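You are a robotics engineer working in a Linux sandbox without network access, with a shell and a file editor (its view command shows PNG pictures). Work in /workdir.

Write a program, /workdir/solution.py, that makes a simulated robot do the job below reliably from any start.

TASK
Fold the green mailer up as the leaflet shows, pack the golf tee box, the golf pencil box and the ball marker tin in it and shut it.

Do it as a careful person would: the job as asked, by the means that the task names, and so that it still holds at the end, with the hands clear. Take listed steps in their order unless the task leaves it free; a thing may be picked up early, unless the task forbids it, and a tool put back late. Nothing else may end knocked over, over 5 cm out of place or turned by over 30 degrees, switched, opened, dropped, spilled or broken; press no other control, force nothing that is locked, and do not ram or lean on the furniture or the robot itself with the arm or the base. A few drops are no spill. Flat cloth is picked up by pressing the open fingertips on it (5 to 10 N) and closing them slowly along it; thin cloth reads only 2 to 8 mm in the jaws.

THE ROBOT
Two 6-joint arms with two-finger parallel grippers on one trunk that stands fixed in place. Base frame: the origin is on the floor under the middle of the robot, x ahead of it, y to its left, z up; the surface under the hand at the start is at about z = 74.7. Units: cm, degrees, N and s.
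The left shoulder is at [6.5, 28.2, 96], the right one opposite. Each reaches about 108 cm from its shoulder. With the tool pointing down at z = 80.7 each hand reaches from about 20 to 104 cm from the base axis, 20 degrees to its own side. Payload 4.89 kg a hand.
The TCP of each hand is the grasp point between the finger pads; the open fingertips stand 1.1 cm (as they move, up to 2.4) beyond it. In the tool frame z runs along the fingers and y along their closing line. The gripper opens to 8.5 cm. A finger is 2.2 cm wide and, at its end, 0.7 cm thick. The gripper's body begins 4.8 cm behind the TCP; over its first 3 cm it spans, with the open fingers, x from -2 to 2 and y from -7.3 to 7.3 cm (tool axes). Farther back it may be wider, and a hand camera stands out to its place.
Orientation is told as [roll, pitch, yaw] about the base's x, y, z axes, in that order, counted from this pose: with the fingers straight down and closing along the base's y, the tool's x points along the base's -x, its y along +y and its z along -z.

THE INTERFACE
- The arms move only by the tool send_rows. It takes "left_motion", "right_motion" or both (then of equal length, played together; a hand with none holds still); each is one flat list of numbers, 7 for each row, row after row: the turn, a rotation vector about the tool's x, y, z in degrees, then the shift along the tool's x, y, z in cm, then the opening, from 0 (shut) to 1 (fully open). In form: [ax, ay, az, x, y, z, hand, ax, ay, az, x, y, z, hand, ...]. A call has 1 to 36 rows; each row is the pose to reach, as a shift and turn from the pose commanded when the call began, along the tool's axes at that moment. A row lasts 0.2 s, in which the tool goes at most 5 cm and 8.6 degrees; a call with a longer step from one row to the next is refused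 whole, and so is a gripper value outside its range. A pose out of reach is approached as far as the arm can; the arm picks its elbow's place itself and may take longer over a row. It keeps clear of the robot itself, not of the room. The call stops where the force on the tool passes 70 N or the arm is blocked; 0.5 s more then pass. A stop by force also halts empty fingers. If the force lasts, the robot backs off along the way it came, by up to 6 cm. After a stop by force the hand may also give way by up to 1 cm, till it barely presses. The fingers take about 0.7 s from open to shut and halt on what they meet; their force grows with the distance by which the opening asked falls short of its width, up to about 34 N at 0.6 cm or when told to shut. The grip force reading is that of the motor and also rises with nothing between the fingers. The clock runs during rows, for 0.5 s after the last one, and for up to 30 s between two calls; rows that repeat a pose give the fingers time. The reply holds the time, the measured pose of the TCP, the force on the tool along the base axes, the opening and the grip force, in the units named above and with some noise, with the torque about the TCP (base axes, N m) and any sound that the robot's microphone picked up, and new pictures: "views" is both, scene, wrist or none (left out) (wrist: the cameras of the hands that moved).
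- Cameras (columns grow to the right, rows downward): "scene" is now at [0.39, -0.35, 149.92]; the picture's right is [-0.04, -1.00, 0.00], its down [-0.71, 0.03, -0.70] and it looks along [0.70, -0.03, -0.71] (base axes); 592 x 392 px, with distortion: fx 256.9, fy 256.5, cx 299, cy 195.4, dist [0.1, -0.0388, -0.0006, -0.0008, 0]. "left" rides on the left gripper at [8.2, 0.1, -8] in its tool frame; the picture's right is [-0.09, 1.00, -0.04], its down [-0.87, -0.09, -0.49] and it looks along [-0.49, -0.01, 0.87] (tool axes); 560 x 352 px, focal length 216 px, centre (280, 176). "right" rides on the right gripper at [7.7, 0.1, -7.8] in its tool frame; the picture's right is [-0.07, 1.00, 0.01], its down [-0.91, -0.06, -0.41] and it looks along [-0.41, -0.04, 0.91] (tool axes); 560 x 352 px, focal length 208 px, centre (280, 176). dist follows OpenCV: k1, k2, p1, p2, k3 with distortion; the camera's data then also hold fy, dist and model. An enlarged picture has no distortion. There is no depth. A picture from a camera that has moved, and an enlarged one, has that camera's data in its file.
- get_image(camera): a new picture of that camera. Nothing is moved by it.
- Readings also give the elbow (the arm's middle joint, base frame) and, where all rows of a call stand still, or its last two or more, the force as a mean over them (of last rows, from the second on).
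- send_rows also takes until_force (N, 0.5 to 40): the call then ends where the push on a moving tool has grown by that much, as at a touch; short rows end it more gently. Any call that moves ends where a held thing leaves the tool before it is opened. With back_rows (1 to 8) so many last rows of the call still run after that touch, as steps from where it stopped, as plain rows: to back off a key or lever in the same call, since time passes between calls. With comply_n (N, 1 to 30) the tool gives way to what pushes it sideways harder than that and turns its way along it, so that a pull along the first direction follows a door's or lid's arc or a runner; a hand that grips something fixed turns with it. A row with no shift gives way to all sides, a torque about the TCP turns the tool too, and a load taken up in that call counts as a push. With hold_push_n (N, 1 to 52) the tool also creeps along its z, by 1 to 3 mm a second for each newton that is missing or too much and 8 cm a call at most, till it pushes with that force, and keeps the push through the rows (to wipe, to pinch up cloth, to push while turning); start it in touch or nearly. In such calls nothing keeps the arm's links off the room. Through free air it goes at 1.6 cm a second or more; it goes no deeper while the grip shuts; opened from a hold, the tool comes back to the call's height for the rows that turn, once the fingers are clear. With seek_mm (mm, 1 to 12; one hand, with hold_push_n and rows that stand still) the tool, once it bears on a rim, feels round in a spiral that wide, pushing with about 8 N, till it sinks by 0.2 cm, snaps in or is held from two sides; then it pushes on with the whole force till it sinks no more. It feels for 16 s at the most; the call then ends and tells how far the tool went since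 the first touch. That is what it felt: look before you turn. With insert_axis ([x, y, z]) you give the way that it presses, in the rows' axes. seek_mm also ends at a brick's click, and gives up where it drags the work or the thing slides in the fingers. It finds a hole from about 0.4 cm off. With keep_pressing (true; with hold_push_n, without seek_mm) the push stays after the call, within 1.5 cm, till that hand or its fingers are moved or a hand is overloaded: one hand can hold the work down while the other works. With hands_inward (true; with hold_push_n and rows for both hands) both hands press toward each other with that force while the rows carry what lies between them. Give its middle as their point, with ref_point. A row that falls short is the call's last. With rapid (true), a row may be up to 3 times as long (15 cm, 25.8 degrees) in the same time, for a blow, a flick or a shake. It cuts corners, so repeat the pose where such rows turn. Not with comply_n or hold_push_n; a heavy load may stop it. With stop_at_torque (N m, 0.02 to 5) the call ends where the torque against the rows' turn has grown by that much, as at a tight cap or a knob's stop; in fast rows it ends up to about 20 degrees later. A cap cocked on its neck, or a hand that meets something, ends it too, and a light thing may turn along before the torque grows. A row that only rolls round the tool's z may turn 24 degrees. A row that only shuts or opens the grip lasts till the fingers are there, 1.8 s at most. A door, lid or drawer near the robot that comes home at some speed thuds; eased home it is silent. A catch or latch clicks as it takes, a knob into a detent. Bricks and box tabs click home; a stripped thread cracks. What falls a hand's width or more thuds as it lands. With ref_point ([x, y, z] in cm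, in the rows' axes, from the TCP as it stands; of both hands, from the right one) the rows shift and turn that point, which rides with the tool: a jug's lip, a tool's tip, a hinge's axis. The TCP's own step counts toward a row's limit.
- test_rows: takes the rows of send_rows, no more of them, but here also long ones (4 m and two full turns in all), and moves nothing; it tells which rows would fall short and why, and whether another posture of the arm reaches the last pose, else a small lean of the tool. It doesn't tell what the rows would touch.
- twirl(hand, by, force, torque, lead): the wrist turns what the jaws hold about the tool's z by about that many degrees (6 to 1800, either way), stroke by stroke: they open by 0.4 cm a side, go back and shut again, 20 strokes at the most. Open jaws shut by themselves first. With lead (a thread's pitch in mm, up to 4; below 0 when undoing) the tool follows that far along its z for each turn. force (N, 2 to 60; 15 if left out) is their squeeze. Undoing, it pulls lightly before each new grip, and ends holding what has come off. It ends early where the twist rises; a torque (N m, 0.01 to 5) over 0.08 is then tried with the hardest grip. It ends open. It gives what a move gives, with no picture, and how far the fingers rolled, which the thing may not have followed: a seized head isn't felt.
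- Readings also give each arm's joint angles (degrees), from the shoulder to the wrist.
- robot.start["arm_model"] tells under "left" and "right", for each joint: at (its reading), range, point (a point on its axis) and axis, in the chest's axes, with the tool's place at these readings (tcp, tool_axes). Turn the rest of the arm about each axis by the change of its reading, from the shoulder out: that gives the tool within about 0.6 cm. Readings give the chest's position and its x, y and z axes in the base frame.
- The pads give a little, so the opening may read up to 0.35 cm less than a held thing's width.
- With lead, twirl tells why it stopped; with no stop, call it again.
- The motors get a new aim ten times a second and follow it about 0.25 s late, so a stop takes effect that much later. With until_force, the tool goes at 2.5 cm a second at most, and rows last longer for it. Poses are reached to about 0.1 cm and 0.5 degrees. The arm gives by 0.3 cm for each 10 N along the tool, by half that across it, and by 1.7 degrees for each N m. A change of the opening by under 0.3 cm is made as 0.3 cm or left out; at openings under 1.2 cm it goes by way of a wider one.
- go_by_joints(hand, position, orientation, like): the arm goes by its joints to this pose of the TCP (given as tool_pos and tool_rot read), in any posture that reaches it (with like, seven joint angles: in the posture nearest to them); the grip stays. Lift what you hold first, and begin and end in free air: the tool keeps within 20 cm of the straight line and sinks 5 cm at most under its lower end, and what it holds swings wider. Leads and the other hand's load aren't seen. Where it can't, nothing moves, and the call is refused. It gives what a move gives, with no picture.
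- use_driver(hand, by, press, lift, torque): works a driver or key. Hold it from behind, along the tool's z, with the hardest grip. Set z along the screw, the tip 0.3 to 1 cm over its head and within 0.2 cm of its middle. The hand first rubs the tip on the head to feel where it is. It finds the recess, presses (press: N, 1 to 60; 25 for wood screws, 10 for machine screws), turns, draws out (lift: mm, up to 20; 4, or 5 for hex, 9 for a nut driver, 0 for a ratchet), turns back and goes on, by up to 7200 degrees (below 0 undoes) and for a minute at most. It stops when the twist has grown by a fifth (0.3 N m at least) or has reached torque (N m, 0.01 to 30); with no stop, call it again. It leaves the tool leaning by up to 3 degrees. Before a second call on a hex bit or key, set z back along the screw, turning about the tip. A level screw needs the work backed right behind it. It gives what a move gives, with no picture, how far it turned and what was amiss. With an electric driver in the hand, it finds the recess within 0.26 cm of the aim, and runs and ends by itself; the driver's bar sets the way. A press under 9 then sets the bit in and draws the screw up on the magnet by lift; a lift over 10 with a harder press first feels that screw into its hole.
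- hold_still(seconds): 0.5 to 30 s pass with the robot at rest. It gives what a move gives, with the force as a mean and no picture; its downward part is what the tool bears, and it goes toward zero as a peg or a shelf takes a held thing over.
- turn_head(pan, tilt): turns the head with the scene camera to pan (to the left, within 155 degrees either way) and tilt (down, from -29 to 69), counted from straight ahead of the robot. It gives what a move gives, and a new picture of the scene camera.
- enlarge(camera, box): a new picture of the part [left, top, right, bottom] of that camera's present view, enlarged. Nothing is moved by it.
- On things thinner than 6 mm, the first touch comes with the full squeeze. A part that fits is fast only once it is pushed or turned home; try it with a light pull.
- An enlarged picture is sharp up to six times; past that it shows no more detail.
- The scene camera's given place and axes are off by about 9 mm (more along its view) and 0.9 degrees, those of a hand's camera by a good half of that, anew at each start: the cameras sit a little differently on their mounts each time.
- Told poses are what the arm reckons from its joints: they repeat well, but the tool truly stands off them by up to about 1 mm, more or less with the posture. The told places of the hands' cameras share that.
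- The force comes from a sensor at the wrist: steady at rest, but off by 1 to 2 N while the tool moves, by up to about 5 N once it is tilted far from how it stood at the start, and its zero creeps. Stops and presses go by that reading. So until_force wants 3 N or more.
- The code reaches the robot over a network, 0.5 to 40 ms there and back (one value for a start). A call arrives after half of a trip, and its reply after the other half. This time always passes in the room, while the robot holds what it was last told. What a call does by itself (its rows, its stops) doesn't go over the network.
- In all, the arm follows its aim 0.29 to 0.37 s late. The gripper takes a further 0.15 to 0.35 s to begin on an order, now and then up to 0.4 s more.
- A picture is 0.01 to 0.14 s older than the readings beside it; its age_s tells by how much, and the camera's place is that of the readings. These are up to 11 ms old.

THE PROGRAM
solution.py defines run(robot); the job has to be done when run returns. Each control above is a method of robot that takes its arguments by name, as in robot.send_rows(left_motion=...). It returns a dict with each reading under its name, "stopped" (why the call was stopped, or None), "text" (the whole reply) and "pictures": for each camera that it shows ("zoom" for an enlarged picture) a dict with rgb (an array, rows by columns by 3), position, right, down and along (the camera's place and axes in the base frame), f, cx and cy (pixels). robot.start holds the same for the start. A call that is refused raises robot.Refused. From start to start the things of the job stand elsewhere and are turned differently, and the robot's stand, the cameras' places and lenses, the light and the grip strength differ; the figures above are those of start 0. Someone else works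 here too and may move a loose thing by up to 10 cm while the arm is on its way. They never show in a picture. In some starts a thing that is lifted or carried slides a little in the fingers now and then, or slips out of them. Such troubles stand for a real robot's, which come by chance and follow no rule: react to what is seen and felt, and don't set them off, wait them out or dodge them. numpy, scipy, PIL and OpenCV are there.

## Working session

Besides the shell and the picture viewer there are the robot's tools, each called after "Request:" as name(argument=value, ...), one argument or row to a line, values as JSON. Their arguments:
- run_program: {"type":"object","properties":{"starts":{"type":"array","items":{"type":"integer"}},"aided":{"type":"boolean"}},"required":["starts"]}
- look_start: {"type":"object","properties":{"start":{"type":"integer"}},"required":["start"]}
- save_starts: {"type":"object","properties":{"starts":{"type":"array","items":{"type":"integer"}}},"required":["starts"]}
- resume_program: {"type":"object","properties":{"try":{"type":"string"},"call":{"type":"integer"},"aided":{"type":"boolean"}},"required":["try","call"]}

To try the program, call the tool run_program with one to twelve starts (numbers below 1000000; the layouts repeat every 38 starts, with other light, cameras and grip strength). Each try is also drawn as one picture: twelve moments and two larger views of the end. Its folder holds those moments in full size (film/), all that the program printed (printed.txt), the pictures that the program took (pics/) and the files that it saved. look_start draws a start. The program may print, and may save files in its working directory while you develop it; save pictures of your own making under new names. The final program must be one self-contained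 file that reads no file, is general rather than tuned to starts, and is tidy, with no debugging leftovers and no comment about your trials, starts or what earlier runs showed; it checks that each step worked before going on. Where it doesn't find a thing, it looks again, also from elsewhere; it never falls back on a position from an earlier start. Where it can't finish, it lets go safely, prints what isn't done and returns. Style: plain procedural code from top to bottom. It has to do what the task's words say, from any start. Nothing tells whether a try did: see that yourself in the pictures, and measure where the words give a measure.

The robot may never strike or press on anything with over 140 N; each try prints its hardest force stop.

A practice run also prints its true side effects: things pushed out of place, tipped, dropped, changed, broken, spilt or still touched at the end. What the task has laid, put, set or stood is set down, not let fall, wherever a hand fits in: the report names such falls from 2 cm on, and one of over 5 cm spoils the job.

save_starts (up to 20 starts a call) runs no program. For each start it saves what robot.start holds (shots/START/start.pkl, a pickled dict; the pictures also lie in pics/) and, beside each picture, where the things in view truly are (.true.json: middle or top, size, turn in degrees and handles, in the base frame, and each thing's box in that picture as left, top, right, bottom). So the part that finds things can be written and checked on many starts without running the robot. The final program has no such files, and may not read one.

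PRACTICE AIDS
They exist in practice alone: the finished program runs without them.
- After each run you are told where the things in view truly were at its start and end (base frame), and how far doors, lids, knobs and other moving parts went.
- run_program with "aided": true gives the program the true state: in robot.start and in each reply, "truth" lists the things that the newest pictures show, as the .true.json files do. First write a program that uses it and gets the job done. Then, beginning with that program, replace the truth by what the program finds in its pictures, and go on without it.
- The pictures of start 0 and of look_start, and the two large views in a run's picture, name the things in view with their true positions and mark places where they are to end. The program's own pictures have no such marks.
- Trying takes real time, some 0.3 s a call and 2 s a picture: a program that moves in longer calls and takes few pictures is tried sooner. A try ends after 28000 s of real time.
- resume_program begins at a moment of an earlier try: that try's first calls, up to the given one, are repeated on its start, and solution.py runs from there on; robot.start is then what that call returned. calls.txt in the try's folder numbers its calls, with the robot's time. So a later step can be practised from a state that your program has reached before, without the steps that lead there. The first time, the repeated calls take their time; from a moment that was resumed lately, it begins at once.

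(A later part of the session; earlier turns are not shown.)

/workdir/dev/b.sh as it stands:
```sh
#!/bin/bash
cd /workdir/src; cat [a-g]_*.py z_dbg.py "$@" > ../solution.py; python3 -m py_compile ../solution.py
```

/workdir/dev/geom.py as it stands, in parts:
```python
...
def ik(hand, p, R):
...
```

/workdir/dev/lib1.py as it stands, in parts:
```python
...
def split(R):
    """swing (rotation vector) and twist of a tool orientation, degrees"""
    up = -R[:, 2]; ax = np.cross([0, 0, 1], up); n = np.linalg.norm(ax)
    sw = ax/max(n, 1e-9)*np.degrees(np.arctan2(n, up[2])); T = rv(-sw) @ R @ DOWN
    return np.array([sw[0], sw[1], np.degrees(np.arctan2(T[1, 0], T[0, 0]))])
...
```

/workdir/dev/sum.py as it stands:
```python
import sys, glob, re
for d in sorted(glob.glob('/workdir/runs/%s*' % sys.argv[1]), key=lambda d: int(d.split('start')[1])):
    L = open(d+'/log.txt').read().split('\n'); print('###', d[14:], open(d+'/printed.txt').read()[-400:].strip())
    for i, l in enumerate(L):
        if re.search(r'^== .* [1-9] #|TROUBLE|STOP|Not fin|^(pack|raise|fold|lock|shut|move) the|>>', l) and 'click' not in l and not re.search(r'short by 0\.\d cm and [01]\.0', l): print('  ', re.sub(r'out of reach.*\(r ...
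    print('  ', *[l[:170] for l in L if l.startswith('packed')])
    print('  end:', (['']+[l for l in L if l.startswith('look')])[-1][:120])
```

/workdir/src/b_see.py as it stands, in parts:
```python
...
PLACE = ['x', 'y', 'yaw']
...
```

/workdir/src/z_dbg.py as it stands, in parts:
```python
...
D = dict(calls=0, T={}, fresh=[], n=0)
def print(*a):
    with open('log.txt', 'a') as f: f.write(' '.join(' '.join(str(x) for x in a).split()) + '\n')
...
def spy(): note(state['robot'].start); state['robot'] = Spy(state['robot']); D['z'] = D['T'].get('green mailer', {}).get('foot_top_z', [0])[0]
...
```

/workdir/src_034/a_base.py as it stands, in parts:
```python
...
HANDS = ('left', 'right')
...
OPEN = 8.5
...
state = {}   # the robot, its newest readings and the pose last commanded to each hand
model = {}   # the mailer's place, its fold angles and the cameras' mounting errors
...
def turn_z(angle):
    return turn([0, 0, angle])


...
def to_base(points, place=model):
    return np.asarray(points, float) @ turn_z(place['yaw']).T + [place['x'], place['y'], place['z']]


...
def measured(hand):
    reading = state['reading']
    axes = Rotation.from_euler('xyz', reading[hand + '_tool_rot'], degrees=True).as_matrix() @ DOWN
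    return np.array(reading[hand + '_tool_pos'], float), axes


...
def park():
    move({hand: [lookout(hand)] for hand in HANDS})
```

```bash
cd /workdir && cat dev/geom.py; cat dev/t13.py; cat dev/t12.py; cat dev/r4.py
```

```text
import numpy as np, cv2
from scipy.spatial.transform import Rotation as Rot
np.set_printoptions(precision=2, suppress=True, linewidth=200)
def rv(v): return Rot.from_rotvec(np.radians(np.asarray(v, float))).as_matrix()
def rz(a): return rv([0, 0, a])
def tip_len(w): return np.sqrt(5.715**2 - (w/2 - 0.544)**2) - 3.25
def sym(h): return h + [(-u, v) for u, v in h[::-1]]
PAN = {'base': (None, None, None, sym([(8.83, -5.65), (8.83, 5.65)])),
 'front': ('base', (0, -5.65), (-1, 0), sym([(8.5, -12.92), (8.5, -5.65)])),
 'back': ('base', (0, 5.65), (1, 0), sym([(8.5, 5.65), (8.5, 12.93)])),
 'lid': ('back', (0, 12.93), (1, 0), sym([(7.7, 12.93), (7.7, 23.9)])),
 'tuck': ('lid', (0, 23.9), (1, 0), sym([(7.17, 23.9), (7.17, 28.4), (6.5, 29.9), (5.1, 30.45)]))}
for n, s in (('L', -1), ('R', 1)):
    m = lambda pts, t=1: [(s*u, t*v) for u, v in pts]
    ear = [(8.5, 6.03), (13.1, 6.03), (13.5, 6.43), (13.5, 11.15), (11.05, 12.5), (8.5, 12.68)]
    PAN[n+'fe'] = ('front', (s*8.5, 0), (0, -s), m(ear, -1)); PAN[n+'be'] = ('back', (s*8.5, 0), (0, -s), m(ear))
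    PAN[n+'out'] = ('base', (s*8.83, 0), (0, -s), m([(8.83, -5.73), (16.13, -5.73), (16.13, 5.73), (8.83, 5.73)]))
    PAN[n+'top'] = (n+'out', (s*16.13, 0), (0, -s), m([(16.13, -5.3), (16.81, -5.3), (16.81, 5.3), (16.13, 5.3)]))
    PAN[n+'in'] = (n+'top', (s*16.81, 0), (0, -s), m([(16.81, -5.3), (23.7, -4.98), (23.7, 4.98), (16.81, 5.3)]))
    PAN[n+'wing'] = ('lid', (s*7.7, 0), (0, -s), m([(7.7, 13.15), (8.65, 13.27), (9.7, 13.62), (10.8, 14.3), (11.95, 15.25), (13.3, 16.85), (13.86, 17.9), (13.86, 21.0), (7.7, 23.25)]))
def frames(A):
    F = {}
    for n, (par, h, ax, _) in PAN.items():
        if par is None: F[n] = (np.eye(3), np.zeros(3)); continue
        R = rv(np.r_[ax, 0]*A.get(n, 0)); h = np.r_[h, .15]; Rp, tp = F[par]
        F[n] = (Rp @ R, Rp @ (h - R @ h) + tp)
    return F
SAMP = {}
for n, (_, _, _, poly) in PAN.items():
    q = np.array(poly, 'f4'); pts = [(u, v) for u in np.arange(q[:, 0].min(), q[:, 0].max(), .35) for v in np.arange(q[:, 1].min(), q[:, 1].max(), .35) if cv2.pointPolygonTest(q, (float(u), float(v)), False) >= 0]
    for a, b in zip(q, np.roll(q, -1, 0)): pts += list(np.linspace(a, b, int(np.linalg.norm(a-b)/.2)+2))
    SAMP[n] = np.c_[np.array(pts), np.full(len(pts), .15)]
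def prims(w):
    """name, kind, data in the tool frame"""
    t = tip_len(w); out = []
    for s in (-1, 1):
        fp = np.array([w/2+.73, t-4.45]); d = fp-[1.27, -7.69]; a = np.arctan2(d[1], d[0]) - np.arctan2(4.35, 3.706)
        el = np.array([3.06, -8.33]) + np.array([[np.cos(a), -np.sin(a)], [np.sin(a), np.cos(a)]]) @ [3.4, -.9]; cj = fp+[1.79, -.64]
        Y = lambda p: np.array([s*p[0], p[1]])
        out += [('pad', 'box', (np.array([0, s*(w/2+.35), t-1.9]), np.array([1.1, .35, 1.9]))),
                ('fing', 'box', (np.array([0, s*(w/2+.95), t-2.6]), np.array([.75, .35, 1.9]))),
                ('foll', 'link', (Y(fp), Y(cj), .6, 1.35)), ('coup', 'link', (Y(cj), Y(el), .6, 1.3)),
                ('driv', 'link', (Y(el), Y([3.06, -8.33]), .6, .7)), ('spring', 'link', (Y(fp), Y([1.27, -7.69]), .6, 1.95))]
    out += [('palm', 'link', (np.array([-1.2, -7.8]), np.array([1.2, -7.8]), 3.0, 1.95)),
            ('body', 'cyl', (-30, -10.3, 3.9)), ('sbox', 'box', (np.array([-4.4, 0, -11]), np.array([.95, 1.5, 2.2]))),
            ('cam', 'cap', (np.array([8.8, 0, -9.5]), np.array([8.8, 0, -9.6]), 2.2)), ('brk', 'cap', (np.array([4, 0, -12.5]), np.array([8, 0, -10.3]), .7))]
    return out
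def segd(P, a, b):
    t = np.clip((P-a) @ (b-a)/max(1e-9, (b-a) @ (b-a)), 0, 1); return np.linalg.norm(P-a-t[:, None]*(b-a), axis=1)
def sd(kind, d, P):
    if kind == 'cap': return segd(P, d[0], d[1])-d[2]
    if kind == 'box': q = np.abs(P-d[0])-d[1]
    if kind == 'link': q = np.c_[segd(P[:, 1:], d[0], d[1])-d[2], np.abs(P[:, 0])-d[3]]
    if kind == 'cyl': q = np.c_[np.hypot(P[:, 0], P[:, 1])-d[2], np.abs(P[:, 2]-(d[0]+d[1])/2)-(d[1]-d[0])/2]
_C = {}
def cloud(w):
    w = round(w, 1)
    if w not in _C:
        G = np.stack(np.meshgrid(np.arange(-6.05, 11.5, .55), np.arange(-7.7, 7.8, .35), np.arange(tip_len(w), -30, -.5)), -1).reshape(-1, 3)
        d = np.min([sd(k, x, G) for _, k, x in prims(w)], 0); _C[w] = G[(d < .08) & (d > -.45)]
    return _C[w]
def clear(pose, A, lim=1.0, other=None, extra={}):
    """pose=(tcp,R,w) in the box frame"""
    p, R, w = pose; F = frames(A); pr = prims(w); out = []
    sets = {n: SAMP[n] @ F[n][0].T + F[n][1] for n in PAN}; sets.update(extra)
    if other is not None: sets['HAND'] = cloud(other[2]) @ other[1].T + other[0]
    for n, X in sets.items():
        P = (X-p) @ R; d = sorted((sd(k, x, P).min()-.15, m) for m, k, x in pr)
        if d[0][0] < (lim if n != 'HAND' else 3):
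            nx = [e for e in d if e[1] not in ('pad', 'fing')][0]
            out.append('%s:%s %.1f' % (n, d[0][1], d[0][0]) + (' (%s %.1f)' % nx[::-1] if nx[0] < lim and nx != d[0] else ''))
    c = cloud(w); z = (c[c[:, 2] < -2] @ R.T + p)[:, 2].min()
    if z < 2: out.append('TABLE %.1f' % z)
    return '; '.join(out)
# arm: returns joint angles and link points for a world pose (usual posture)
def ik(hand, p, R):
    s = 1 if hand == 'left' else -1; M = np.diag([1, s, 1.]); p = M @ p; z = M @ R[:, 2]; x = M @ R[:, 0]
    w2 = p - 24.2*z; base = np.array([6, 42, 96.]); d = w2-base; r = np.hypot(d[0], d[1])
    if r < 13.4: return None
    az = np.arctan2(d[1], d[0]) + np.arcsin(13.33/r); e = np.array([np.cos(az), np.sin(az), 0]); n = np.array([-np.sin(az), np.cos(az), 0])
    a5 = np.cross(z, n); a5 /= np.linalg.norm(a5); w1 = w2-9.97*a5; q = w1-base; a, b = q @ e, q[2]; D = np.hypot(a, b)
    if D > 81.7: return None
    el = np.arccos(np.clip((D*D-42.5**2-39.22**2)/(2*42.5*39.22), -1, 1)); sh = np.arctan2(a, b)-np.arctan2(39.22*np.sin(el), 42.5+39.22*np.cos(el))
    j4 = sh+el+np.arctan2(a5[2], a5 @ e); j5 = np.arccos(z @ n); j6 = np.arctan2(np.cross(-a5, x) @ -z, -a5 @ x)
    E = base+42.5*(np.sin(sh)*e+[0, 0, np.cos(sh)])
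    return np.degrees([-az, sh, el, j4, j5, j6]), [M @ v for v in (base-13.8*n, E-13.8*n, E, w1+12.7*n, w1+15*n, w1, w1-2*a5, w2)], D
if __name__ == '__main__':
    D = np.diag([-1., 1, -1]); E = lambda a: Rot.from_euler('xyz', a, degrees=True).as_matrix() @ D
    print(ik('left', np.array([32.84, 22.27, 78.47]), E([-0.1, 0.1, -78.8]))[0], [12.6, 5.6, 149.6, 155.2, 90.1, -66.2])
    print(ik('right', np.array([49.17, 16.88, 77.76]), E([0.0, 34.8, -78.9]))[0], [32.7, 44.3, 98.5, 157.2, 57.9, 115.8])
    from util import *
    fs = sorted(glob.glob('/workdir/runs/003_start19/pics/*zoom.png')); ims = []
    for f, w, roll in zip(fs, (0, 0, 8.5), (0, 90, 0)):
        c = load(f); p = np.array([45., 15., 100.]); a = p-c['position']; a /= np.linalg.norm(a); y = np.cross([0, 0, 1], a); y /= np.linalg.norm(y)
        R = np.c_[-a, y, np.cross(-a, y)] @ rz(roll); X = cloud(w) @ R.T + p - c['position']; z = X @ c['along']
        uv = np.c_[c['cx']+c['f']*(X@c['right'])/z, c['cy']+c['f']*(X@c['down'])/z]; im = np.clip(c['rgb']*1.8, 0, 255).astype('u1')
        dark = cv2.blur((c['rgb'].max(2).astype(int)-c['rgb'].min(2) < 22).astype('f4'), (3, 3))
        sc = lambda o: dark[np.clip(uv[:, 1]+o[1], 0, 390).astype(int), np.clip(uv[:, 0]+o[0], 0, 590).astype(int)][cloud(w)[:, 2] > -11].sum()
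        o = max([(i, j) for i in range(-40, 40, 2) for j in range(-40, 40, 2)], key=sc)
        for x, y in uv+o: cv2.circle(im, (int(x), int(y)), 0, (255, 0, 0))
        ims.append(im[:390, 40:500])
    Image.fromarray(np.hstack(ims)).save('/workdir/pics/s.png')
from t12 import *
from multiprocessing import Pool
cv2.setNumThreads(1)
def one(n):
    s, T = load(n); true = dict(model); model['z'] = 75.
    v = as_view('scene', s['pictures']['scene']); score, place = search_blank(v)
    model.update(fit([v], {**model, **place}, PLACE, (4, 2, 2))); learn_colours(v)
    inside, clear = state['map'] = map_table(v); g = choose_place('walls')
    im = resample(v, v['rgb'], table_grid()).copy(); im[np.abs(inside) < 1.1] = (0, 0, 255); im[clear < 0] = (255, 0, 255)
    tr = T.get('gift tray') or T[PENCILS]; c = clear[int(tr['centre'][0]), int(tr['centre'][1]+70)]
    pts = np.array(tr['centre']) + np.array([(a*tr['size'][0]/2, b*tr['size'][1]/2, 0) for a in (-1, 0, 1) for b in (-1, 0, 1)]) @ turn_z(tr['yaw']).T
    pts2 = np.array(tr['centre']) + np.array([(a*tr['size'][1]/2, b*tr['size'][0]/2, 0) for a in (-1, 0, 1) for b in (-1, 0, 1)]) @ turn_z(tr['yaw']).T
    c = min(clear[np.round(p[:, 0]).astype(int), np.round(p[:, 1]+70).astype(int)].max() for p in (pts, pts2))
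    return n, score, np.hypot(model['x']-true['x'], model['y']-true['y']), (model['yaw']-true['yaw']+180) % 360-180, c, g, im[::-1, ::-1]
with Pool(2) as p: R = p.map(one, sorted(NS, key=lambda n: (n % 38, n)))
print(np.percentile([r[1:5] for r in R], [0, 5, 50, 95, 100], axis=0))
for l in range(20): print(l, *['%d:%s' % (r[0], ','.join('%d' % x for x in r[5])) + ('!%.2f,%.1f,%.0f,%.1f' % r[1:5] if r[1] < .6 or r[2] > 4 or abs(r[3]) > 4 or r[4] > 4 else '') for r in R if r[0] % 38 == l])
pickle.dump(R, open('/tmp/maps.pkl', 'wb'))
import pickle, glob, sys, json, os
exec(''.join(open('../src/%s.py' % f).read() for f in ('a_base', 'b_see', 'c_place', 'e_pack')))
np.set_printoptions(precision=2, suppress=True, linewidth=200)
def load(n):
    s = pickle.load(open('../shots/%d/start.pkl' % n, 'rb')); T = {}
    for c in ('scene', 'left', 'right'):
        j = json.load(open('../shots/%d/pics/000_%s.true.json' % (n, c)))
        for t in (j if isinstance(j, list) else j.get('things', j.get('truth'))): T[t['name']] = t
    m = T['green mailer']; state.clear(); model.clear(); model.update({k: 0. for k in PANELS}, x=m['centre'][0], y=m['centre'][1], yaw=m['yaw'], z=m['foot_top_z'][0])
    return s, T
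NS = sorted(int(d) for d in os.listdir('../shots'))
if __name__ == '__main__':
  R = []
  for n in NS:
    s, T = load(n)
    for i, c in enumerate(('scene', 'left', 'right')):
        v = as_view(c, s['pictures'][c]); card = (draw(v, model, v['green'].shape[::-1]) > 0).astype('u1')
        core = cv2.erode(card, np.ones((9, 9))) > 0; ring = (cv2.dilate(card, np.ones((41, 41))) > 0) & (cv2.dilate(card, np.ones((11, 11))) == 0); k = v['known'] > 0
        if (core & k).sum() < 800: continue
        R.append([n, i, np.median(v['tint'][core & k]), np.median(v['tint'][ring & k]), np.median(v['tint'][(card == 0) & k]), k[core].mean(), *np.median(v['rgb'][core & k], 0), *np.median(v['rgb'][ring & k], 0)])
  R = np.array(R); print(np.percentile(R[:, 2:], [0, 2, 10, 50, 90, 98, 100], axis=0))
  print(R[np.argsort(R[:, 2])[:14]]); print(R[np.argsort(-R[:, 3])[:8]])
def run(robot):
    restore(robot, '/workdir/runs/035_start9/st124.pkl'); D['fail'] = 1
    for hand in ('right', 'left'):
        work('lock the %s side' % hand, lambda attempt: fold_side(hand, attempt), lambda: hand + ' inner wall' in state['locked'], side_folds(hand), 2)
```

```bash
cd /workdir/dev && cat > keys.py <<'EOF'
import pickle, numpy as np, sys
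def load(run):
    f = open('/workdir/runs/%s/rows.pkl' % run, 'rb'); cur = {}; out = {}
    while True:
        try: ph, r = pickle.load(f)
        except EOFError: break
        n = len(next(iter(r.values())))
        for i in range(n):
            for h in r: cur[h] = r[h][i]
            if ph is None: continue
            L = out.setdefault(ph, [])
            far = lambda a, b, d: any(np.linalg.norm(a[h][0]-a[h][1][:, 2]*k-b[h][0]+b[h][1][:, 2]*k) > d for h in a for k in (0, 24))
            if not L or far(cur, L[-1], 9) or i == n-1 and far(cur, L[-1], 1.5): L.append(dict(cur))
    return out
if __name__ == '__main__':
    K = load(sys.argv[1])
    for ph, L in K.items(): print(ph, len(L), [round(sum(np.linalg.norm(a[h][0]-b[h][0]) for a, b in zip(L, L[1:]))) for h in L[0]])
    pickle.dump(K, open('/workdir/dev/keys.pkl', 'wb'))
EOF
python3 sum.py 049 | grep -A3 '###' | head -40; python3 keys.py 049_start161
cat > f1.py <<'EOF'
import time, re
def test(seq, place):
    m = dict(zip(PLACE, place), z=D['z']); mo = {}
    for h in HANDS:
        o, f, _ = state[h]
        mo[h+'_motion'] = [float(v) for k in seq for v in (*Rotation.from_matrix(f.T @ turn_z(m['yaw']) @ k[h][1]).as_rotvec(degrees=True), *(to_base(k[h][0], m)-o) @ f, np.clip(k[h][2]/OPEN, 0, 1))]
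    try: return state['robot'].r.test_rows(**mo)
    except state['robot'].Refused as e: return dict(text='REFUSED %s' % e)
def begin(robot):
    state.update(robot=robot, reading=robot.start, clicks=0); spy()
    for h in HANDS: state[h] = (*measured(h), 0)
    model.update(x=58, y=19, yaw=-88, z=D['z']); park()
def run(robot):
    begin(robot); K = pickle.load(open('/workdir/dev/keys.pkl', 'rb'))
    for ph, place in (('raise the front wall', (49.2, 27.2, -83)), ('raise the front wall', (60, 19, -90)), ('fold the right ears', (50.5, 27.1, -83.7)), ('lock the right side', (62.2, 36.1, -87.6)), ('raise the back wall', (76.6, 19.9, -94.7))):
        t = time.time(); r = test(K[ph][:24], place); print(ph, place, '%.1fs' % (time.time()-t), list(r), r['text'][:900])
EOF
./b.sh ../dev/f1.py
```

```text
### 049_start48 
   packed mar u 2.45..7.35 v 0.35..5.25 y0 z0.30 t0 | tee u -7.00..-2.40 v -3.70..4.90 y-1 z0.30 t0 | pen u -0.90..2.30 v -3.70..5.10 y0 z0.30 t0 |
  end: look #364 t865 at 60.2,27.0,-88.0 ag 0.72 err 0.08,0.07,-1.0 z0.03 L=102 LWT=84/90 LIW=95/90
### 049_start82 
   pack the ball marker tin: the ball marker tin is no longer there
   TROUBLE #214 L0.00 F0,0,-0 R8.53 F1,-1,1 M0.2,-0.2,-0 t0
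   == pack ball marker tin 1 #233
--
### 049_start83 
   >>#12 right hand  joint 3 at its end; short by 1.2 cm and 0.0 degrees)
   STOP#25 stopped in row 1 (left hand): the force on the tool passed its limit at 79 N (the readings
   raise the front wall: something is in the way of the holding hand
--
### 049_start123 
   packed mar u 2.40..7.40 v 0.37..5.37 y0 z0.30 t0 | tee u -6.64..-2.04 v -3.30..5.20 y0 z0.30 t0 | pen u -1.13..2.27 v -3.88..5.52 y0 z0.30 t0 |
  end: look #363 t851 at 53.8,14.1,-91.6 ag 0.76 err 0.17,0.01,-0.4 z0.03 L=96 LWT=84/92 LIW=95/87 RWT=84/93 RIW=95/86
### 049_start131 
   packed mar u 2.15..7.45 v 0.18..5.48 y0 z0.30 t0 | tee u -7.18..-2.38 v -3.68..5.22 y-1 z0.30 t0 | pen u -1.58..2.02 v -4.51..5.49 y0 z0.30 t0 |
  end: look #360 t860 at 69.5,20.0,-87.4 ag 0.82 err -0.04,0.10,-0.6 z0.06 L=100 T=84 LWT=84/91 LIW=95/88 RWT=84/83 RIW=95/96
### 049_start161 
   packed mar u 2.40..7.40 v 0.37..5.37 y0 z0.30 t0 | tee u -6.62..-2.02 v -3.70..4.80 y-1 z0.30 t0 | pen u -1.12..2.28 v -3.98..5.42 y-1 z0.30 t0 |
  end: look #348 t828 at 53.5,13.9,-93.4 ag 0.74 err 0.03,0.07,0.4 z0.05 L=100 T=84 LWT=84/94 LIW=95/86 RWT=84/91 RIW=95/89
### 049_start195 
   == raise the front wall 1 #52
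   >>#58 right hand  the arm would meet the other arm; short by 0.6 cm and 2.0 degrees)
   >>#59 right hand  the arm would meet the other arm; short by 1.2 cm and 1.0 degrees)
--
### 049_start197 
   >>#25 right hand  joint 3 at its end; short by 3.7 cm and 6.0 degrees)
   packed mar u 2.21..7.21 v 0.38..5.38 y0 z0.30 t0 | tee u -7.22..-2.92 v -3.34..4.66 y-2 z0.40 t0 | pen u -1.46..1.74 v -3.81..4.99 y0 z0.30 t0 |
  end: look #369 t870 at 71.2,13.9,-86.1 ag 0.86 err 0.18,-0.02,0.1 z-0.02 L=100 RWT=84/89 RIW=95/90
### 049_start198 
   == raise the back wall 1 #78
   >>#282 right hand  joint 3 at its end; short by 1.0 cm and 3.0 degrees)
   packed mar u 2.40..7.40 v 0.30..5.30 y0 z0.30 t0 | tee u -7.15..-2.25 v -4.05..5.05 y-2 z0.30 t0 | pen u -1.10..2.30 v -3.90..5.50 y0 z0.30 t0 |
--
### 049_start200 
   >>#43 right hand  the arm would meet the other arm; short by 0.4 cm and 6.0 degrees)
   >>#44 right hand  the arm would meet the other arm; short by 0.7 cm and 4.0 degrees)
   == raise the front wall 1 #52
raise the front wall 26 [69, 89]
raise the back wall 52 [229, 161]
move the mailer 25 [41, 165]
fold the left ears 26 [117, 72]
fold the right ears 25 [70, 117]
lock the right side 40 [78, 147]
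lock the left side 33 [104, 77]
pack ball marker tin 22 [0, 132]
pack golf tee box 22 [0, 112]
pack golf pencil box 17 [0, 111]
fold the left wing 19 [69, 72]
fold the right wing 19 [72, 69]
fold the tuck 25 [73, 45]
shut the lid 20 [86, 45]
```

Request:
run_program(
  starts=[195],
  aided=true,
)

```text
start 195: the program ran to its end; ended at 2 s after 6 calls; force stops 0; side effects: none; picture: runs/050_start195/film.png
truly, at the start (base frame, cm): green mailer middle [37.5, 24.6, 75.3], turned -101.0 degrees; golf tee box middle [42.1, -5.9, 76.5], turned -168.0 degrees; green mailer inside top [37.9, 24.5, 75.4], turned -101.0 degrees; golf pencil box middle [46.1, -12.0, 76.3], turned -3.0 degrees; ball marker tin middle [47.6, -19.4, 76.3], turned -160.0 degrees; gift tray middle [45.0, -12.9, 75.6], turned -166.0 degrees; mailer leaflet middle [91.4, 28.8, 88.4], turned -94.0 degrees; green mailer left lid wing middle [57.6, 31.2, 75.3], turned to 0.0 degrees (shut 90.0, open 0.0); green mailer left back ear middle [48.7, 33.6, 75.3], turned to 0.0 degrees (shut 90.0, open 0.0); green mailer tuck flap middle [64.2, 19.3, 75.3], turned to -0.0 degrees (shut 90.0, open 0.0); green mailer right lid wing middle [53.5, 10.8, 75.3], turned to 0.0 degrees (shut 90.0, open 0.0); green mailer lid middle [55.6, 21.0, 75.3], turned to -0.0 degrees (shut 90.0, open 0.0); green mailer left inner wall middle [41.6, 44.6, 75.3], turned to 0.0 degrees (shut 90.0, open 0.0); green mailer left wall top middle [40.8, 40.8, 75.3], turned to 0.0 degrees (shut 90.0, open 0.0); red gym shorts middle [84.0, 69.1, 78.3], its own corners (two of the hem, then the upper outer ends) [[79.7, 70.1, 75.2], [80.3, 57.7, 75.3], [90.9, 57.2, 75.7], [93.8, 70.0, 75.3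]], the middle of its top edge [86.6, 61.6, 75.2], 18% lying open; green mailer back wall middle [46.7, 22.8, 75.3], turned to -0.0 degrees (shut 90.0, open 0.0)
truly, at the end (base frame, cm): green mailer middle [37.5, 24.6, 75.3], turned -101.0 degrees; golf tee box middle [42.1, -5.9, 76.5], turned -168.0 degrees; green mailer inside top [37.9, 24.5, 75.4], turned -101.0 degrees; golf pencil box middle [46.1, -12.0, 76.3], turned -3.0 degrees; ball marker tin middle [47.6, -19.4, 76.3], turned -160.0 degrees; green mailer left lid wing middle [57.6, 31.2, 75.3], turned to 0.0 degrees (shut 90.0, open 0.0); green mailer left back ear middle [48.7, 33.6, 75.3], turned to 0.0 degrees (shut 90.0, open 0.0); green mailer right lid wing middle [53.5, 10.8, 75.3], turned to 0.0 degrees (shut 90.0, open 0.0); green mailer left inner wall middle [41.6, 44.6, 75.3], turned to 0.0 degrees (shut 90.0, open 0.0); green mailer left wall top middle [40.8, 40.8, 75.3], turned to 0.0 degrees (shut 90.0, open 0.0); gift tray middle [45.0, -12.9, 75.6], turned -166.0 degrees; green mailer left outer wall middle [40.0, 36.9, 75.3], turned to -0.0 degrees (shut 90.0, open 0.0); green mailer lid middle [55.6, 21.0, 75.3], turned to -0.0 degrees (shut 90.0, open 0.0); green mailer right back ear middle [44.4, 12.0, 75.3], turned to 0.0 degrees (shut 90.0, open 0.0); green mailer back wall middle [46.7, 22.8, 75.3], turned to -0.0 degrees (shut 90.0, open 0.0); green mailer tuck flap middle [64.2, 19.3, 75.3], turned to -0.0 degrees (shut 90.0, open 0.0)
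truly, parts that move: green mailer left lid wing turns from 90 (shut) to 0 (open) degrees: 0 at the start, 0 to 0 on the way, 0 at the end; green mailer left back ear turns from 90 (shut) to 0 (open) degrees: 0 at the start, 0 to 0 on the way, 0 at the end; green mailer tuck flap turns from 90 (shut) to 0 (open) degrees: -0 at the start, -0 to -0 on the way, -0 at the end; green mailer right lid wing turns from 90 (shut) to 0 (open) degrees: 0 at the start, 0 to 0 on the way, 0 at the end; green mailer lid turns from 90 (shut) to 0 (open) degrees: -0 at the start, -0 to -0 on the way, -0 at the end; green mailer left inner wall turns from 90 (shut) to 0 (open) degrees: 0 at the start, 0 to 0 on the way, 0 at the end; green mailer left wall top turns from 90 (shut) to 0 (open) degrees: 0 at the start, 0 to 0 on the way, 0 at the end; green mailer back wall turns from 90 (shut) to 0 (open) degrees: -0 at the start, -0 to -0 on the way, -0 at the end
```

```bash
cd /workdir; cat runs/050*/log.txt
```

```text
raise the front wall (49.2, 27.2, -83) 0.2s ['stopped', 'text', 'every row is in reach', 'truth', 'pictures'] every row is in reach
raise the front wall (60, 19, -90) 0.2s ['stopped', 'text', 'every row is in reach', 'truth', 'pictures'] every row is in reach
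fold the right ears (50.5, 27.1, -83.7) 0.2s ['stopped', 'text', 'every row is in reach', 'truth', 'pictures'] every row is in reach
lock the right side (62.2, 36.1, -87.6) 0.2s ['stopped', 'text', 'every row is in reach', 'truth', 'pictures'] every row is in reach
raise the back wall (76.6, 19.9, -94.7) 0.3s ['stopped', 'text', 'left hand would fall short', 'truth', 'pictures'] left hand would fall short: row 9, 10, 11, 12, 13, 14, 15, 16, 17, 18, 19, 20, 21, 22, 23 (row 9: joint 3 at its end (1 is at the shoulder); short by 3.8 cm and 3.0 degrees; another posture of the arm reaches the last pose)
```

```bash
cd /workdir/dev && sed -n '130,140p' ../runs/049_start195/calls.txt | cut -c1-300; python3 - <<'EOF'
import pickle, numpy as np
s = pickle.load(open('../shots/195/start.pkl','rb'))
for h in ('left','right'):
    m = s['arm_model'][h]
    print(m if not isinstance(m, dict) else {k: (v if k != 'joints' else '') for k, v in m.items()})
    if isinstance(m, dict) and 'joints' in m:
        for j in m['joints']: print(j)
EOF
ls ../runs/049_start195/film | head -20; ls ../runs/049_start195/pics | sed -n '20,45p' | tr '\n' ' '
```

```text
130 341.2 s send_rows
131 343.3 s send_rows
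132 344.8 s send_rows
133 345.8 s hold_still
134 345.8 s enlarge
135 345.8 s enlarge
136 345.8 s enlarge
137 352.6 s send_rows
138 353.5 s send_rows
139 355.0 s send_rows
140 355.0 s enlarge
{'at': [-11.64, 17.86, 0.0, 81.22, 98.99, 89.98, -11.58], 'range': [[-170.0, 170.0], [-95.0, 112.0], [0.0, 0.0], [2.0, 164.0], [-66.0, 273.0], [-170.0, 170.0], [-175.0, 175.0]], 'point': [[6.0, 42.0, 0.0], [8.79, 28.48, 0.0], [8.79, 28.48, 0.0], [18.9, 43.94, 40.45], [56.82, 51.76, 34.27], [59.38, 39.32, 34.27], [69.16, 41.33, 24.25]], 'axis': [[0.0, 0.0, -1.0], [-0.2018, 0.9794, 0.0], [0.0, 0.0, 0.0], [-0.2018, 0.9794, 0.0], [0.2018, -0.9794, 0.0], [0.9794, 0.2018, -0.0015], [0.0014, 0.0007, 1.0]], 'slides': [False, False, False, False, False, False, False], 'tcp': [69.14, 41.32, 10.05], 'tool_axes': [[-1.0, -0.0011, 0.0014], [-0.0011, 1.0, -0.0007], [-0.0014, -0.0007, -1.0]]}
{'at': [12.42, 22.8, 0.0, 81.3, 104.19, 89.97, 12.49], 'range': [[-170.0, 170.0], [-95.0, 112.0], [0.0, 0.0], [2.0, 164.0], [-66.0, 273.0], [-170.0, 170.0], [-175.0, 175.0]], 'point': [[6.0, -42.0, 0.0], [3.03, -28.52, 0.0], [3.03, -28.52, 0.0], [21.93, -37.77, 39.18], [59.06, -29.59, 29.63], [56.33, -17.19, 29.63], [66.11, -15.03, 19.65]], 'axis': [[0.0, 0.0, 1.0], [-0.2151, 0.9766, 0.0], [0.0, 0.0, 0.0], [-0.2151, 0.9766, 0.0], [0.2151, -0.9766, 0.0], [-0.9766, -0.2151, -0.0017], [0.0015, 0.0009, -1.0]], 'slides': [False, False, False, False, False, False, False], 'tcp': [66.13, -15.02, 5.44], 'tool_axes': [[-1.0, 0.0011, -0.0015], [0.0011, 1.0, 0.0009], [0.0015, 0.0009, -1.0]]}
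00_0s.png
01_25s.png
02_48s.png
03_62s.png
04_96s.png
05_123s.png
06_161s.png
07_218s.png
08_279s.png
09_354s.png
10_438s.png
11_539s.png
034_left.png 035_right.json 035_right.png 039_zoom.json 039_zoom.png 040_zoom.json 040_zoom.png 041_zoom.json 041_zoom.png 049_zoom.json 049_zoom.png 065_zoom.json 065_zoom.png 066_zoom.json 066_zoom.png 067_zoom.json 067_zoom.png 073_zoom.json 073_zoom.png 084_zoom.json 084_zoom.png 085_zoom.json 085_zoom.png 086_zoom.json 086_zoom.png 094_zoom.json 
```

View /workdir/runs/049_start195/film.png

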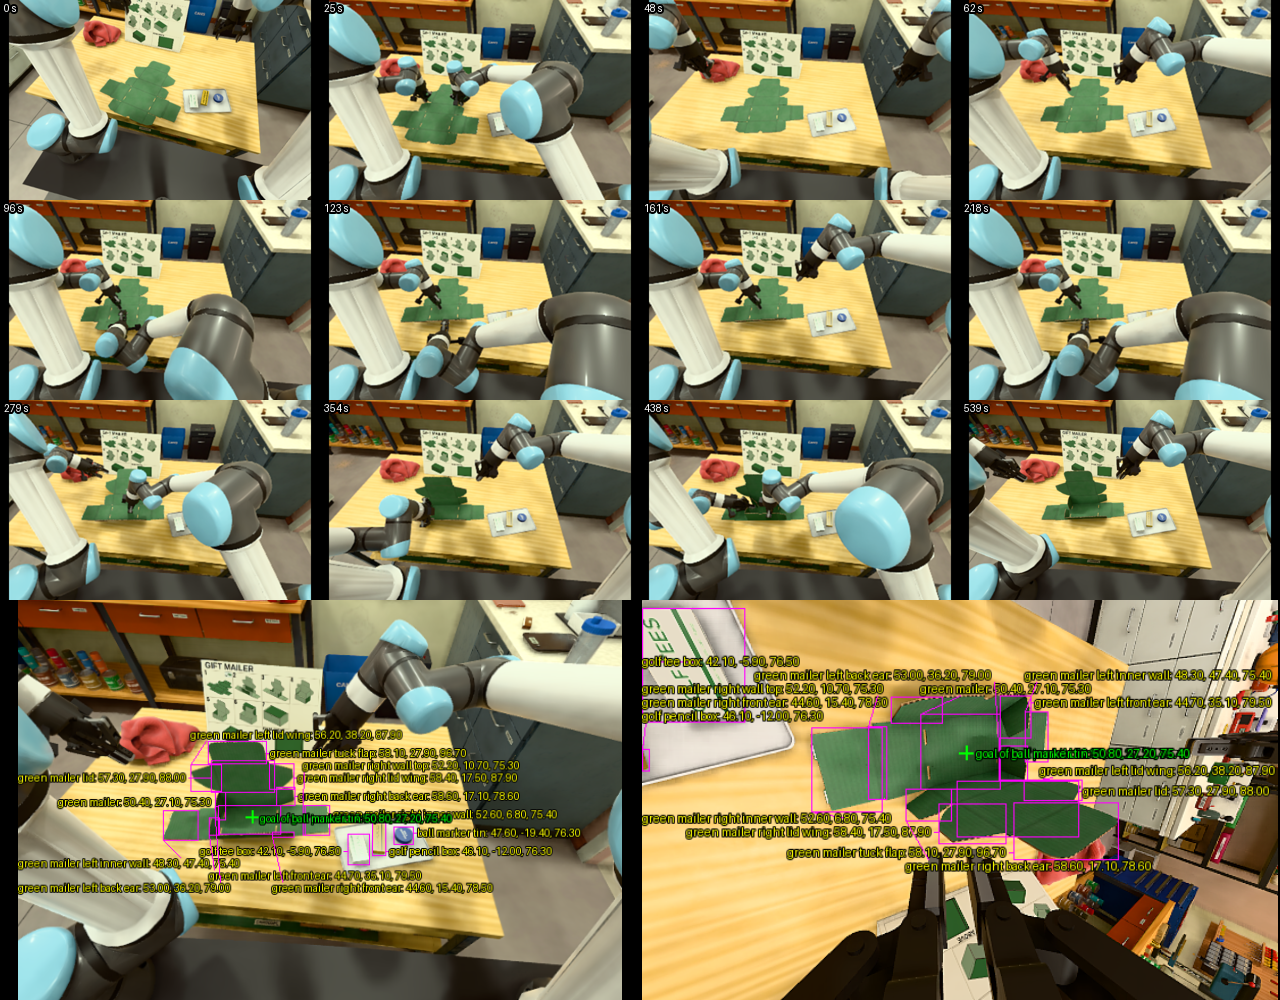

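```bash
cd /workdir/dev && cat > f2.py <<'EOF'
import geom, pickle, numpy as np
exec(open('../src/a_base.py').read())
np.set_printoptions(precision=1, suppress=True, linewidth=200)
K = pickle.load(open('keys.pkl', 'rb'))
NAMES = 'upper elbowj fore w1a w1 w2a w2 w3 grip cam'.split()
def caps(h, p, R):
    r = geom.ik(h, p, R)
    if r is None: return None
    b, e0, e, f, f2, w1, w1b, w2 = r[1]; z = R[:, 2]
    return [(b, e0, 6), (e0, e, 6), (e, f, 4.5), (f, f2, 4.5), (f, w1, 4.2), (w1, w1b, 4.2), (w1, w2, 4.2), (w2-2*z, w2+8*z, 4.2), (w2+8*z, p-12*z, 3.9), (p+R@[8.8, 0, -9.5], p+R@[8.8, 0, -9.6], 2.2)]
def gap(k, place):
    B = turn_z(place[2]); O = np.array([*place[:2], 75]); C = [caps(h, B@k[h][0]+O, B@k[h][1]) for h in HANDS]
    if None in C: return 99, ''
    P = [np.array([np.linspace(a, b, 12) for a, b, _ in c]) for c in C]; r = np.array([c[2] for c in C[0]])
    d = np.linalg.norm(P[0][:, None, :, None]-P[1][None, :, None], axis=-1).min((2, 3))-r[:, None]-r
    i, j = np.unravel_index(d.argmin(), d.shape); return round(d.min(), 1), NAMES[i]+'/'+NAMES[j]
if __name__ == '__main__':
  for place in ((49.2, 27.2, -83), (48.6, 33, -72.6), (43, 23, -77), (50, 26, -86), (42, 21, -84), (62, 19, -90), (76, 21, -82)):
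    print(place)
    print('   ', *['%s %s|' % (ph.replace(' the', ''), min((*gap(k, place), i) for i, k in enumerate(L))) for ph, L in K.items() if 'pack' not in ph and 'move' not in ph])
EOF
python3 f2.py
```

```text
(49.2, 27.2, -83)
    raise front wall (np.float64(3.5), 'upper/w3', 13)| raise back wall (np.float64(11.4), 'upper/w3', 15)| fold left ears (np.float64(14.3), 'upper/w3', 4)| fold right ears (np.float64(17.4), 'grip/cam', 17)| lock right side (np.float64(7.2), 'grip/grip', 23)| lock left side (np.float64(7.2), 'grip/grip', 16)| fold left wing (np.float64(8.8), 'cam/grip', 11)| fold right wing (np.float64(8.8), 'grip/cam', 11)| fold tuck (np.float64(10.4), 'grip/cam', 14)| shut lid (np.float64(10.7), 'grip/grip', 11)|
(48.6, 33, -72.6)
    raise front wall (np.float64(2.9), 'upper/w3', 13)| raise back wall (np.float64(11.7), 'upper/w3', 15)| fold left ears (np.float64(13.3), 'upper/w3', 4)| fold right ears (np.float64(17.4), 'grip/cam', 17)| lock right side (np.float64(7.2), 'grip/grip', 23)| lock left side (np.float64(7.2), 'grip/grip', 16)| fold left wing (np.float64(8.8), 'cam/grip', 11)| fold right wing (np.float64(8.8), 'grip/cam', 11)| fold tuck (np.float64(10.4), 'grip/cam', 14)| shut lid (np.float64(10.7), 'grip/grip', 11)|
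(43, 23, -77)
    raise front wall (np.float64(6.5), 'upper/w3', 13)| raise back wall (np.float64(14.5), 'upper/w3', 15)| fold left ears (np.float64(14.3), 'upper/w3', 4)| fold right ears (np.float64(17.4), 'grip/cam', 17)| lock right side (np.float64(7.2), 'grip/grip', 23)| lock left side (np.float64(7.2), 'grip/grip', 16)| fold left wing (np.float64(8.8), 'cam/grip', 11)| fold right wing (np.float64(8.8), 'grip/cam', 11)| fold tuck (np.float64(10.4), 'grip/cam', 14)| shut lid (np.float64(10.7), 'grip/grip', 11)|
(50, 26, -86)
    raise front wall (np.float64(3.7), 'upper/w3', 13)| raise back wall (np.float64(11.2), 'upper/w3', 15)| fold left ears (np.float64(14.7), 'upper/w3', 4)| fold right ears (np.float64(17.4), 'grip/cam', 17)| lock right side (np.float64(7.2), 'grip/grip', 23)| lock left side (np.float64(7.2), 'grip/grip', 16)| fold left wing (np.float64(8.8), 'cam/grip', 11)| fold right wing (np.float64(8.8), 'grip/cam', 11)| fold tuck (np.float64(10.4), 'grip/cam', 14)| shut lid (np.float64(10.7), 'grip/grip', 11)|
(42, 21, -84)
    raise front wall (np.float64(4.6), 'upper/w3', 13)| raise back wall (np.float64(13.2), 'upper/w3', 15)| fold left ears (np.float64(13.5), 'upper/w3', 4)| fold right ears (np.float64(17.4), 'grip/cam', 17)| lock right side (np.float64(7.2), 'grip/grip', 23)| lock left side (np.float64(7.2), 'grip/grip', 16)| fold left wing (np.float64(8.8), 'cam/grip', 11)| fold right wing (np.float64(8.8), 'grip/cam', 11)| fold tuck (np.float64(10.4), 'grip/cam', 14)| shut lid (np.float64(10.7), 'grip/grip', 11)|
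(62, 19, -90)
    raise front wall (np.float64(6.7), 'w2a/w3', 10)| raise back wall (np.float64(15.4), 'upper/w3', 15)| fold left ears (np.float64(17.4), 'cam/grip', 18)| fold right ears (np.float64(17.4), 'grip/cam', 17)| lock right side (np.float64(7.2), 'grip/grip', 23)| lock left side (np.float64(7.2), 'grip/grip', 16)| fold left wing (np.float64(8.8), 'cam/grip', 11)| fold right wing (np.float64(8.8), 'grip/cam', 11)| fold tuck (np.float64(10.4), 'grip/cam', 14)| shut lid (np.float64(10.7), 'grip/grip', 11)|
(76, 21, -82)
    raise front wall (np.float64(7.6), 'w2a/w3', 11)| raise back wall (np.float64(16.9), 'cam/grip', 22)| fold left ears (np.float64(17.4), 'cam/grip', 18)| fold right ears (np.float64(17.4), 'grip/cam', 17)| lock right side (np.float64(7.2), 'grip/grip', 23)| lock left side (np.float64(7.2), 'grip/grip', 16)| fold left wing (np.float64(8.8), 'cam/grip', 11)| fold right wing (np.float64(8.8), 'grip/cam', 11)| fold tuck (np.float64(10.4), 'grip/cam', 14)| shut lid (np.float64(10.7), 'grip/grip', 11)|
```

```bash
cd /workdir; for s in 195 200 161 48 123; do echo "## $s"; grep -E '^(cal|hook|over|look|press)' runs/049_start$s/log.txt | head -5 | cut -c1-150; done; sed -n '40,48p' runs/049_start195/calls.txt; grep -h -m1 -A8 '== raise the front wall 0' runs/04[0-9]*/log.txt | grep '^look' | grep -o 'at [0-9.,-]* \|FW=[0-9]*' | paste - - | sort -k3 | awk '{printf "%s %s; ", $2, $3}'
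```

```text
## 195
cal #33 t58 at 48.8,27.3,-85.5 ag 0.85 err -0.02,-0.02,-0.5 z0.08
press [-0.03 -0.02 -0.14] #38 L0.00 F1,-1,29 R0.00 F-0,2,0 M-0.0,-0.0,-1 t0
hook z 0.08 d 0.42 f 3.9 #42 L0.00 F0,-1,29 R8.51 F1,-4,2 M-0.0,-0.0,-1 t0
over #44 L0.00 F-2,2,27 R8.51 F3,0,-0 M-0.0,0.2,0 t0 FW=19
look #52 t107 at 49.2,27.2,-83.0 ag 0.90 err 0.03,0.00,0.0 z0.08 FW=59
## 200
cal #33 t62 at 48.1,33.0,-76.0 ag 0.90 err -0.01,0.03,0.0 z0.05
press [ 0.02 0. -0.13] #38 L0.00 F-2,-1,30 R0.00 F1,-1,-2 M-0.0,0.0,0 t0
hook z -0.06 d 0.21 f 8.5 #42 L0.00 F-2,-1,29 R8.56 F-1,-8,2 M-0.0,0.0,0 t0
over #44 L0.00 F-2,1,29 R8.56 F1,-6,-2 M0.0,0.1,1 t0 FW=10
look #52 t110 at 48.6,33.0,-72.6 ag 0.92 err 0.01,0.03,-0.4 z0.05 FW=58
## 161
cal #23 t40 at 42.7,22.7,-77.4 ag 0.86 err -0.05,-0.05,0.4 z0.05
press [ 0.06 0.05 -0.09] #27 L0.00 F2,-1,28 R0.00 F0,1,-0 M-0.0,-0.0,0 t0
hook z -0.01 d 0.33 f 5.9 #31 L0.00 F2,-1,27 R8.52 F1,-5,2 M-0.0,-0.0,0 t0
over #33 L0.00 F1,1,26 R4.63 F-2,-7,6 M-0.0,0.1,1 t0 LFE=-9 FW=140 RFE=-9
look #41 t90 at 42.8,22.7,-76.5 ag 0.90 err 0.00,-0.04,0.5 z0.05 FW=84
## 48
cal #33 t58 at 42.1,21.0,-83.7 ag 0.88 err -0.00,-0.08,-0.3 z0.03
press [-0. -0.01 -0.16] #38 L0.00 F0,-1,30 R0.00 F-0,-1,-1 M-0.0,-0.1,-0 t0
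hook z -0.03 d 0.21 f 8.4 #42 L0.00 F1,-1,29 R8.57 F0,-8,4 M-0.0,-0.1,-0 t0
over #44 L0.00 F0,1,29 R4.62 F0,-8,6 M0.0,0.0,-0 t0 LFE=-10 FW=140 RFE=-10
look #52 t110 at 42.2,21.0,-83.2 ag 0.93 err 0.01,-0.09,-0.8 z0.03 FW=84
## 123
cal #33 t58 at 42.2,18.5,-84.1 ag 0.87 err 0.05,-0.02,0.1 z0.03
press [-0.06 0.02 -0.14] #38 L0.00 F-1,-0,27 R0.00 F-1,0,0 M0.1,-0.0,0 t0
hook z -0.07 d 0.23 f 8.1 #43 L0.00 F-1,0,26 R8.57 F-1,-8,2 M0.1,-0.0,0 t0
over #45 L0.00 F-2,2,26 R4.64 F0,-7,6 M0.2,0.2,1 t0 LFE=-9 FW=140 RFE=-9
look #53 t111 at 42.4,18.4,-83.2 ag 0.90 err 0.13,0.01,0.2 z0.03 FW=84
40 76.0 s send_rows
41 77.2 s send_rows
42 78.6 s send_rows
43 84.3 s send_rows
44 85.2 s send_rows
45 95.7 s hold_still
46 100.8 s send_rows
47 102.8 s send_rows
48 106.2 s send_rows
76.5,19.9,-95.5 ; 48.6,33.0,-72.6 FW=58; 49.2,27.2,-83.0 FW=59; 69.3,19.0,-87.1 FW=83; 76.1,23.2,-79.4 FW=83; 42.2,21.0,-83.2 FW=84; 42.4,18.4,-83.2 FW=84; 42.8,22.7,-76.5 FW=84; 48.3,19.9,-93.8 FW=84; 49.4,20.5,-90.6 FW=84; 50.6,25.7,-85.1 FW=84; 64.2,19.0,-89.4 FW=84; 65.2,18.0,-87.3 FW=84; 67.2,18.9,-87.1 FW=84; 67.2,18.9,-87.3 FW=84; 68.2,18.1,-85.6 FW=84; 68.3,20.8,-86.7 FW=84; 71.0,22.3,-89.8 FW=84; 73.1,25.0,-85.4 FW=84; 73.2,20.9,-83.3 FW=84; 75.2,21.9,-83.3 FW=84; 
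```

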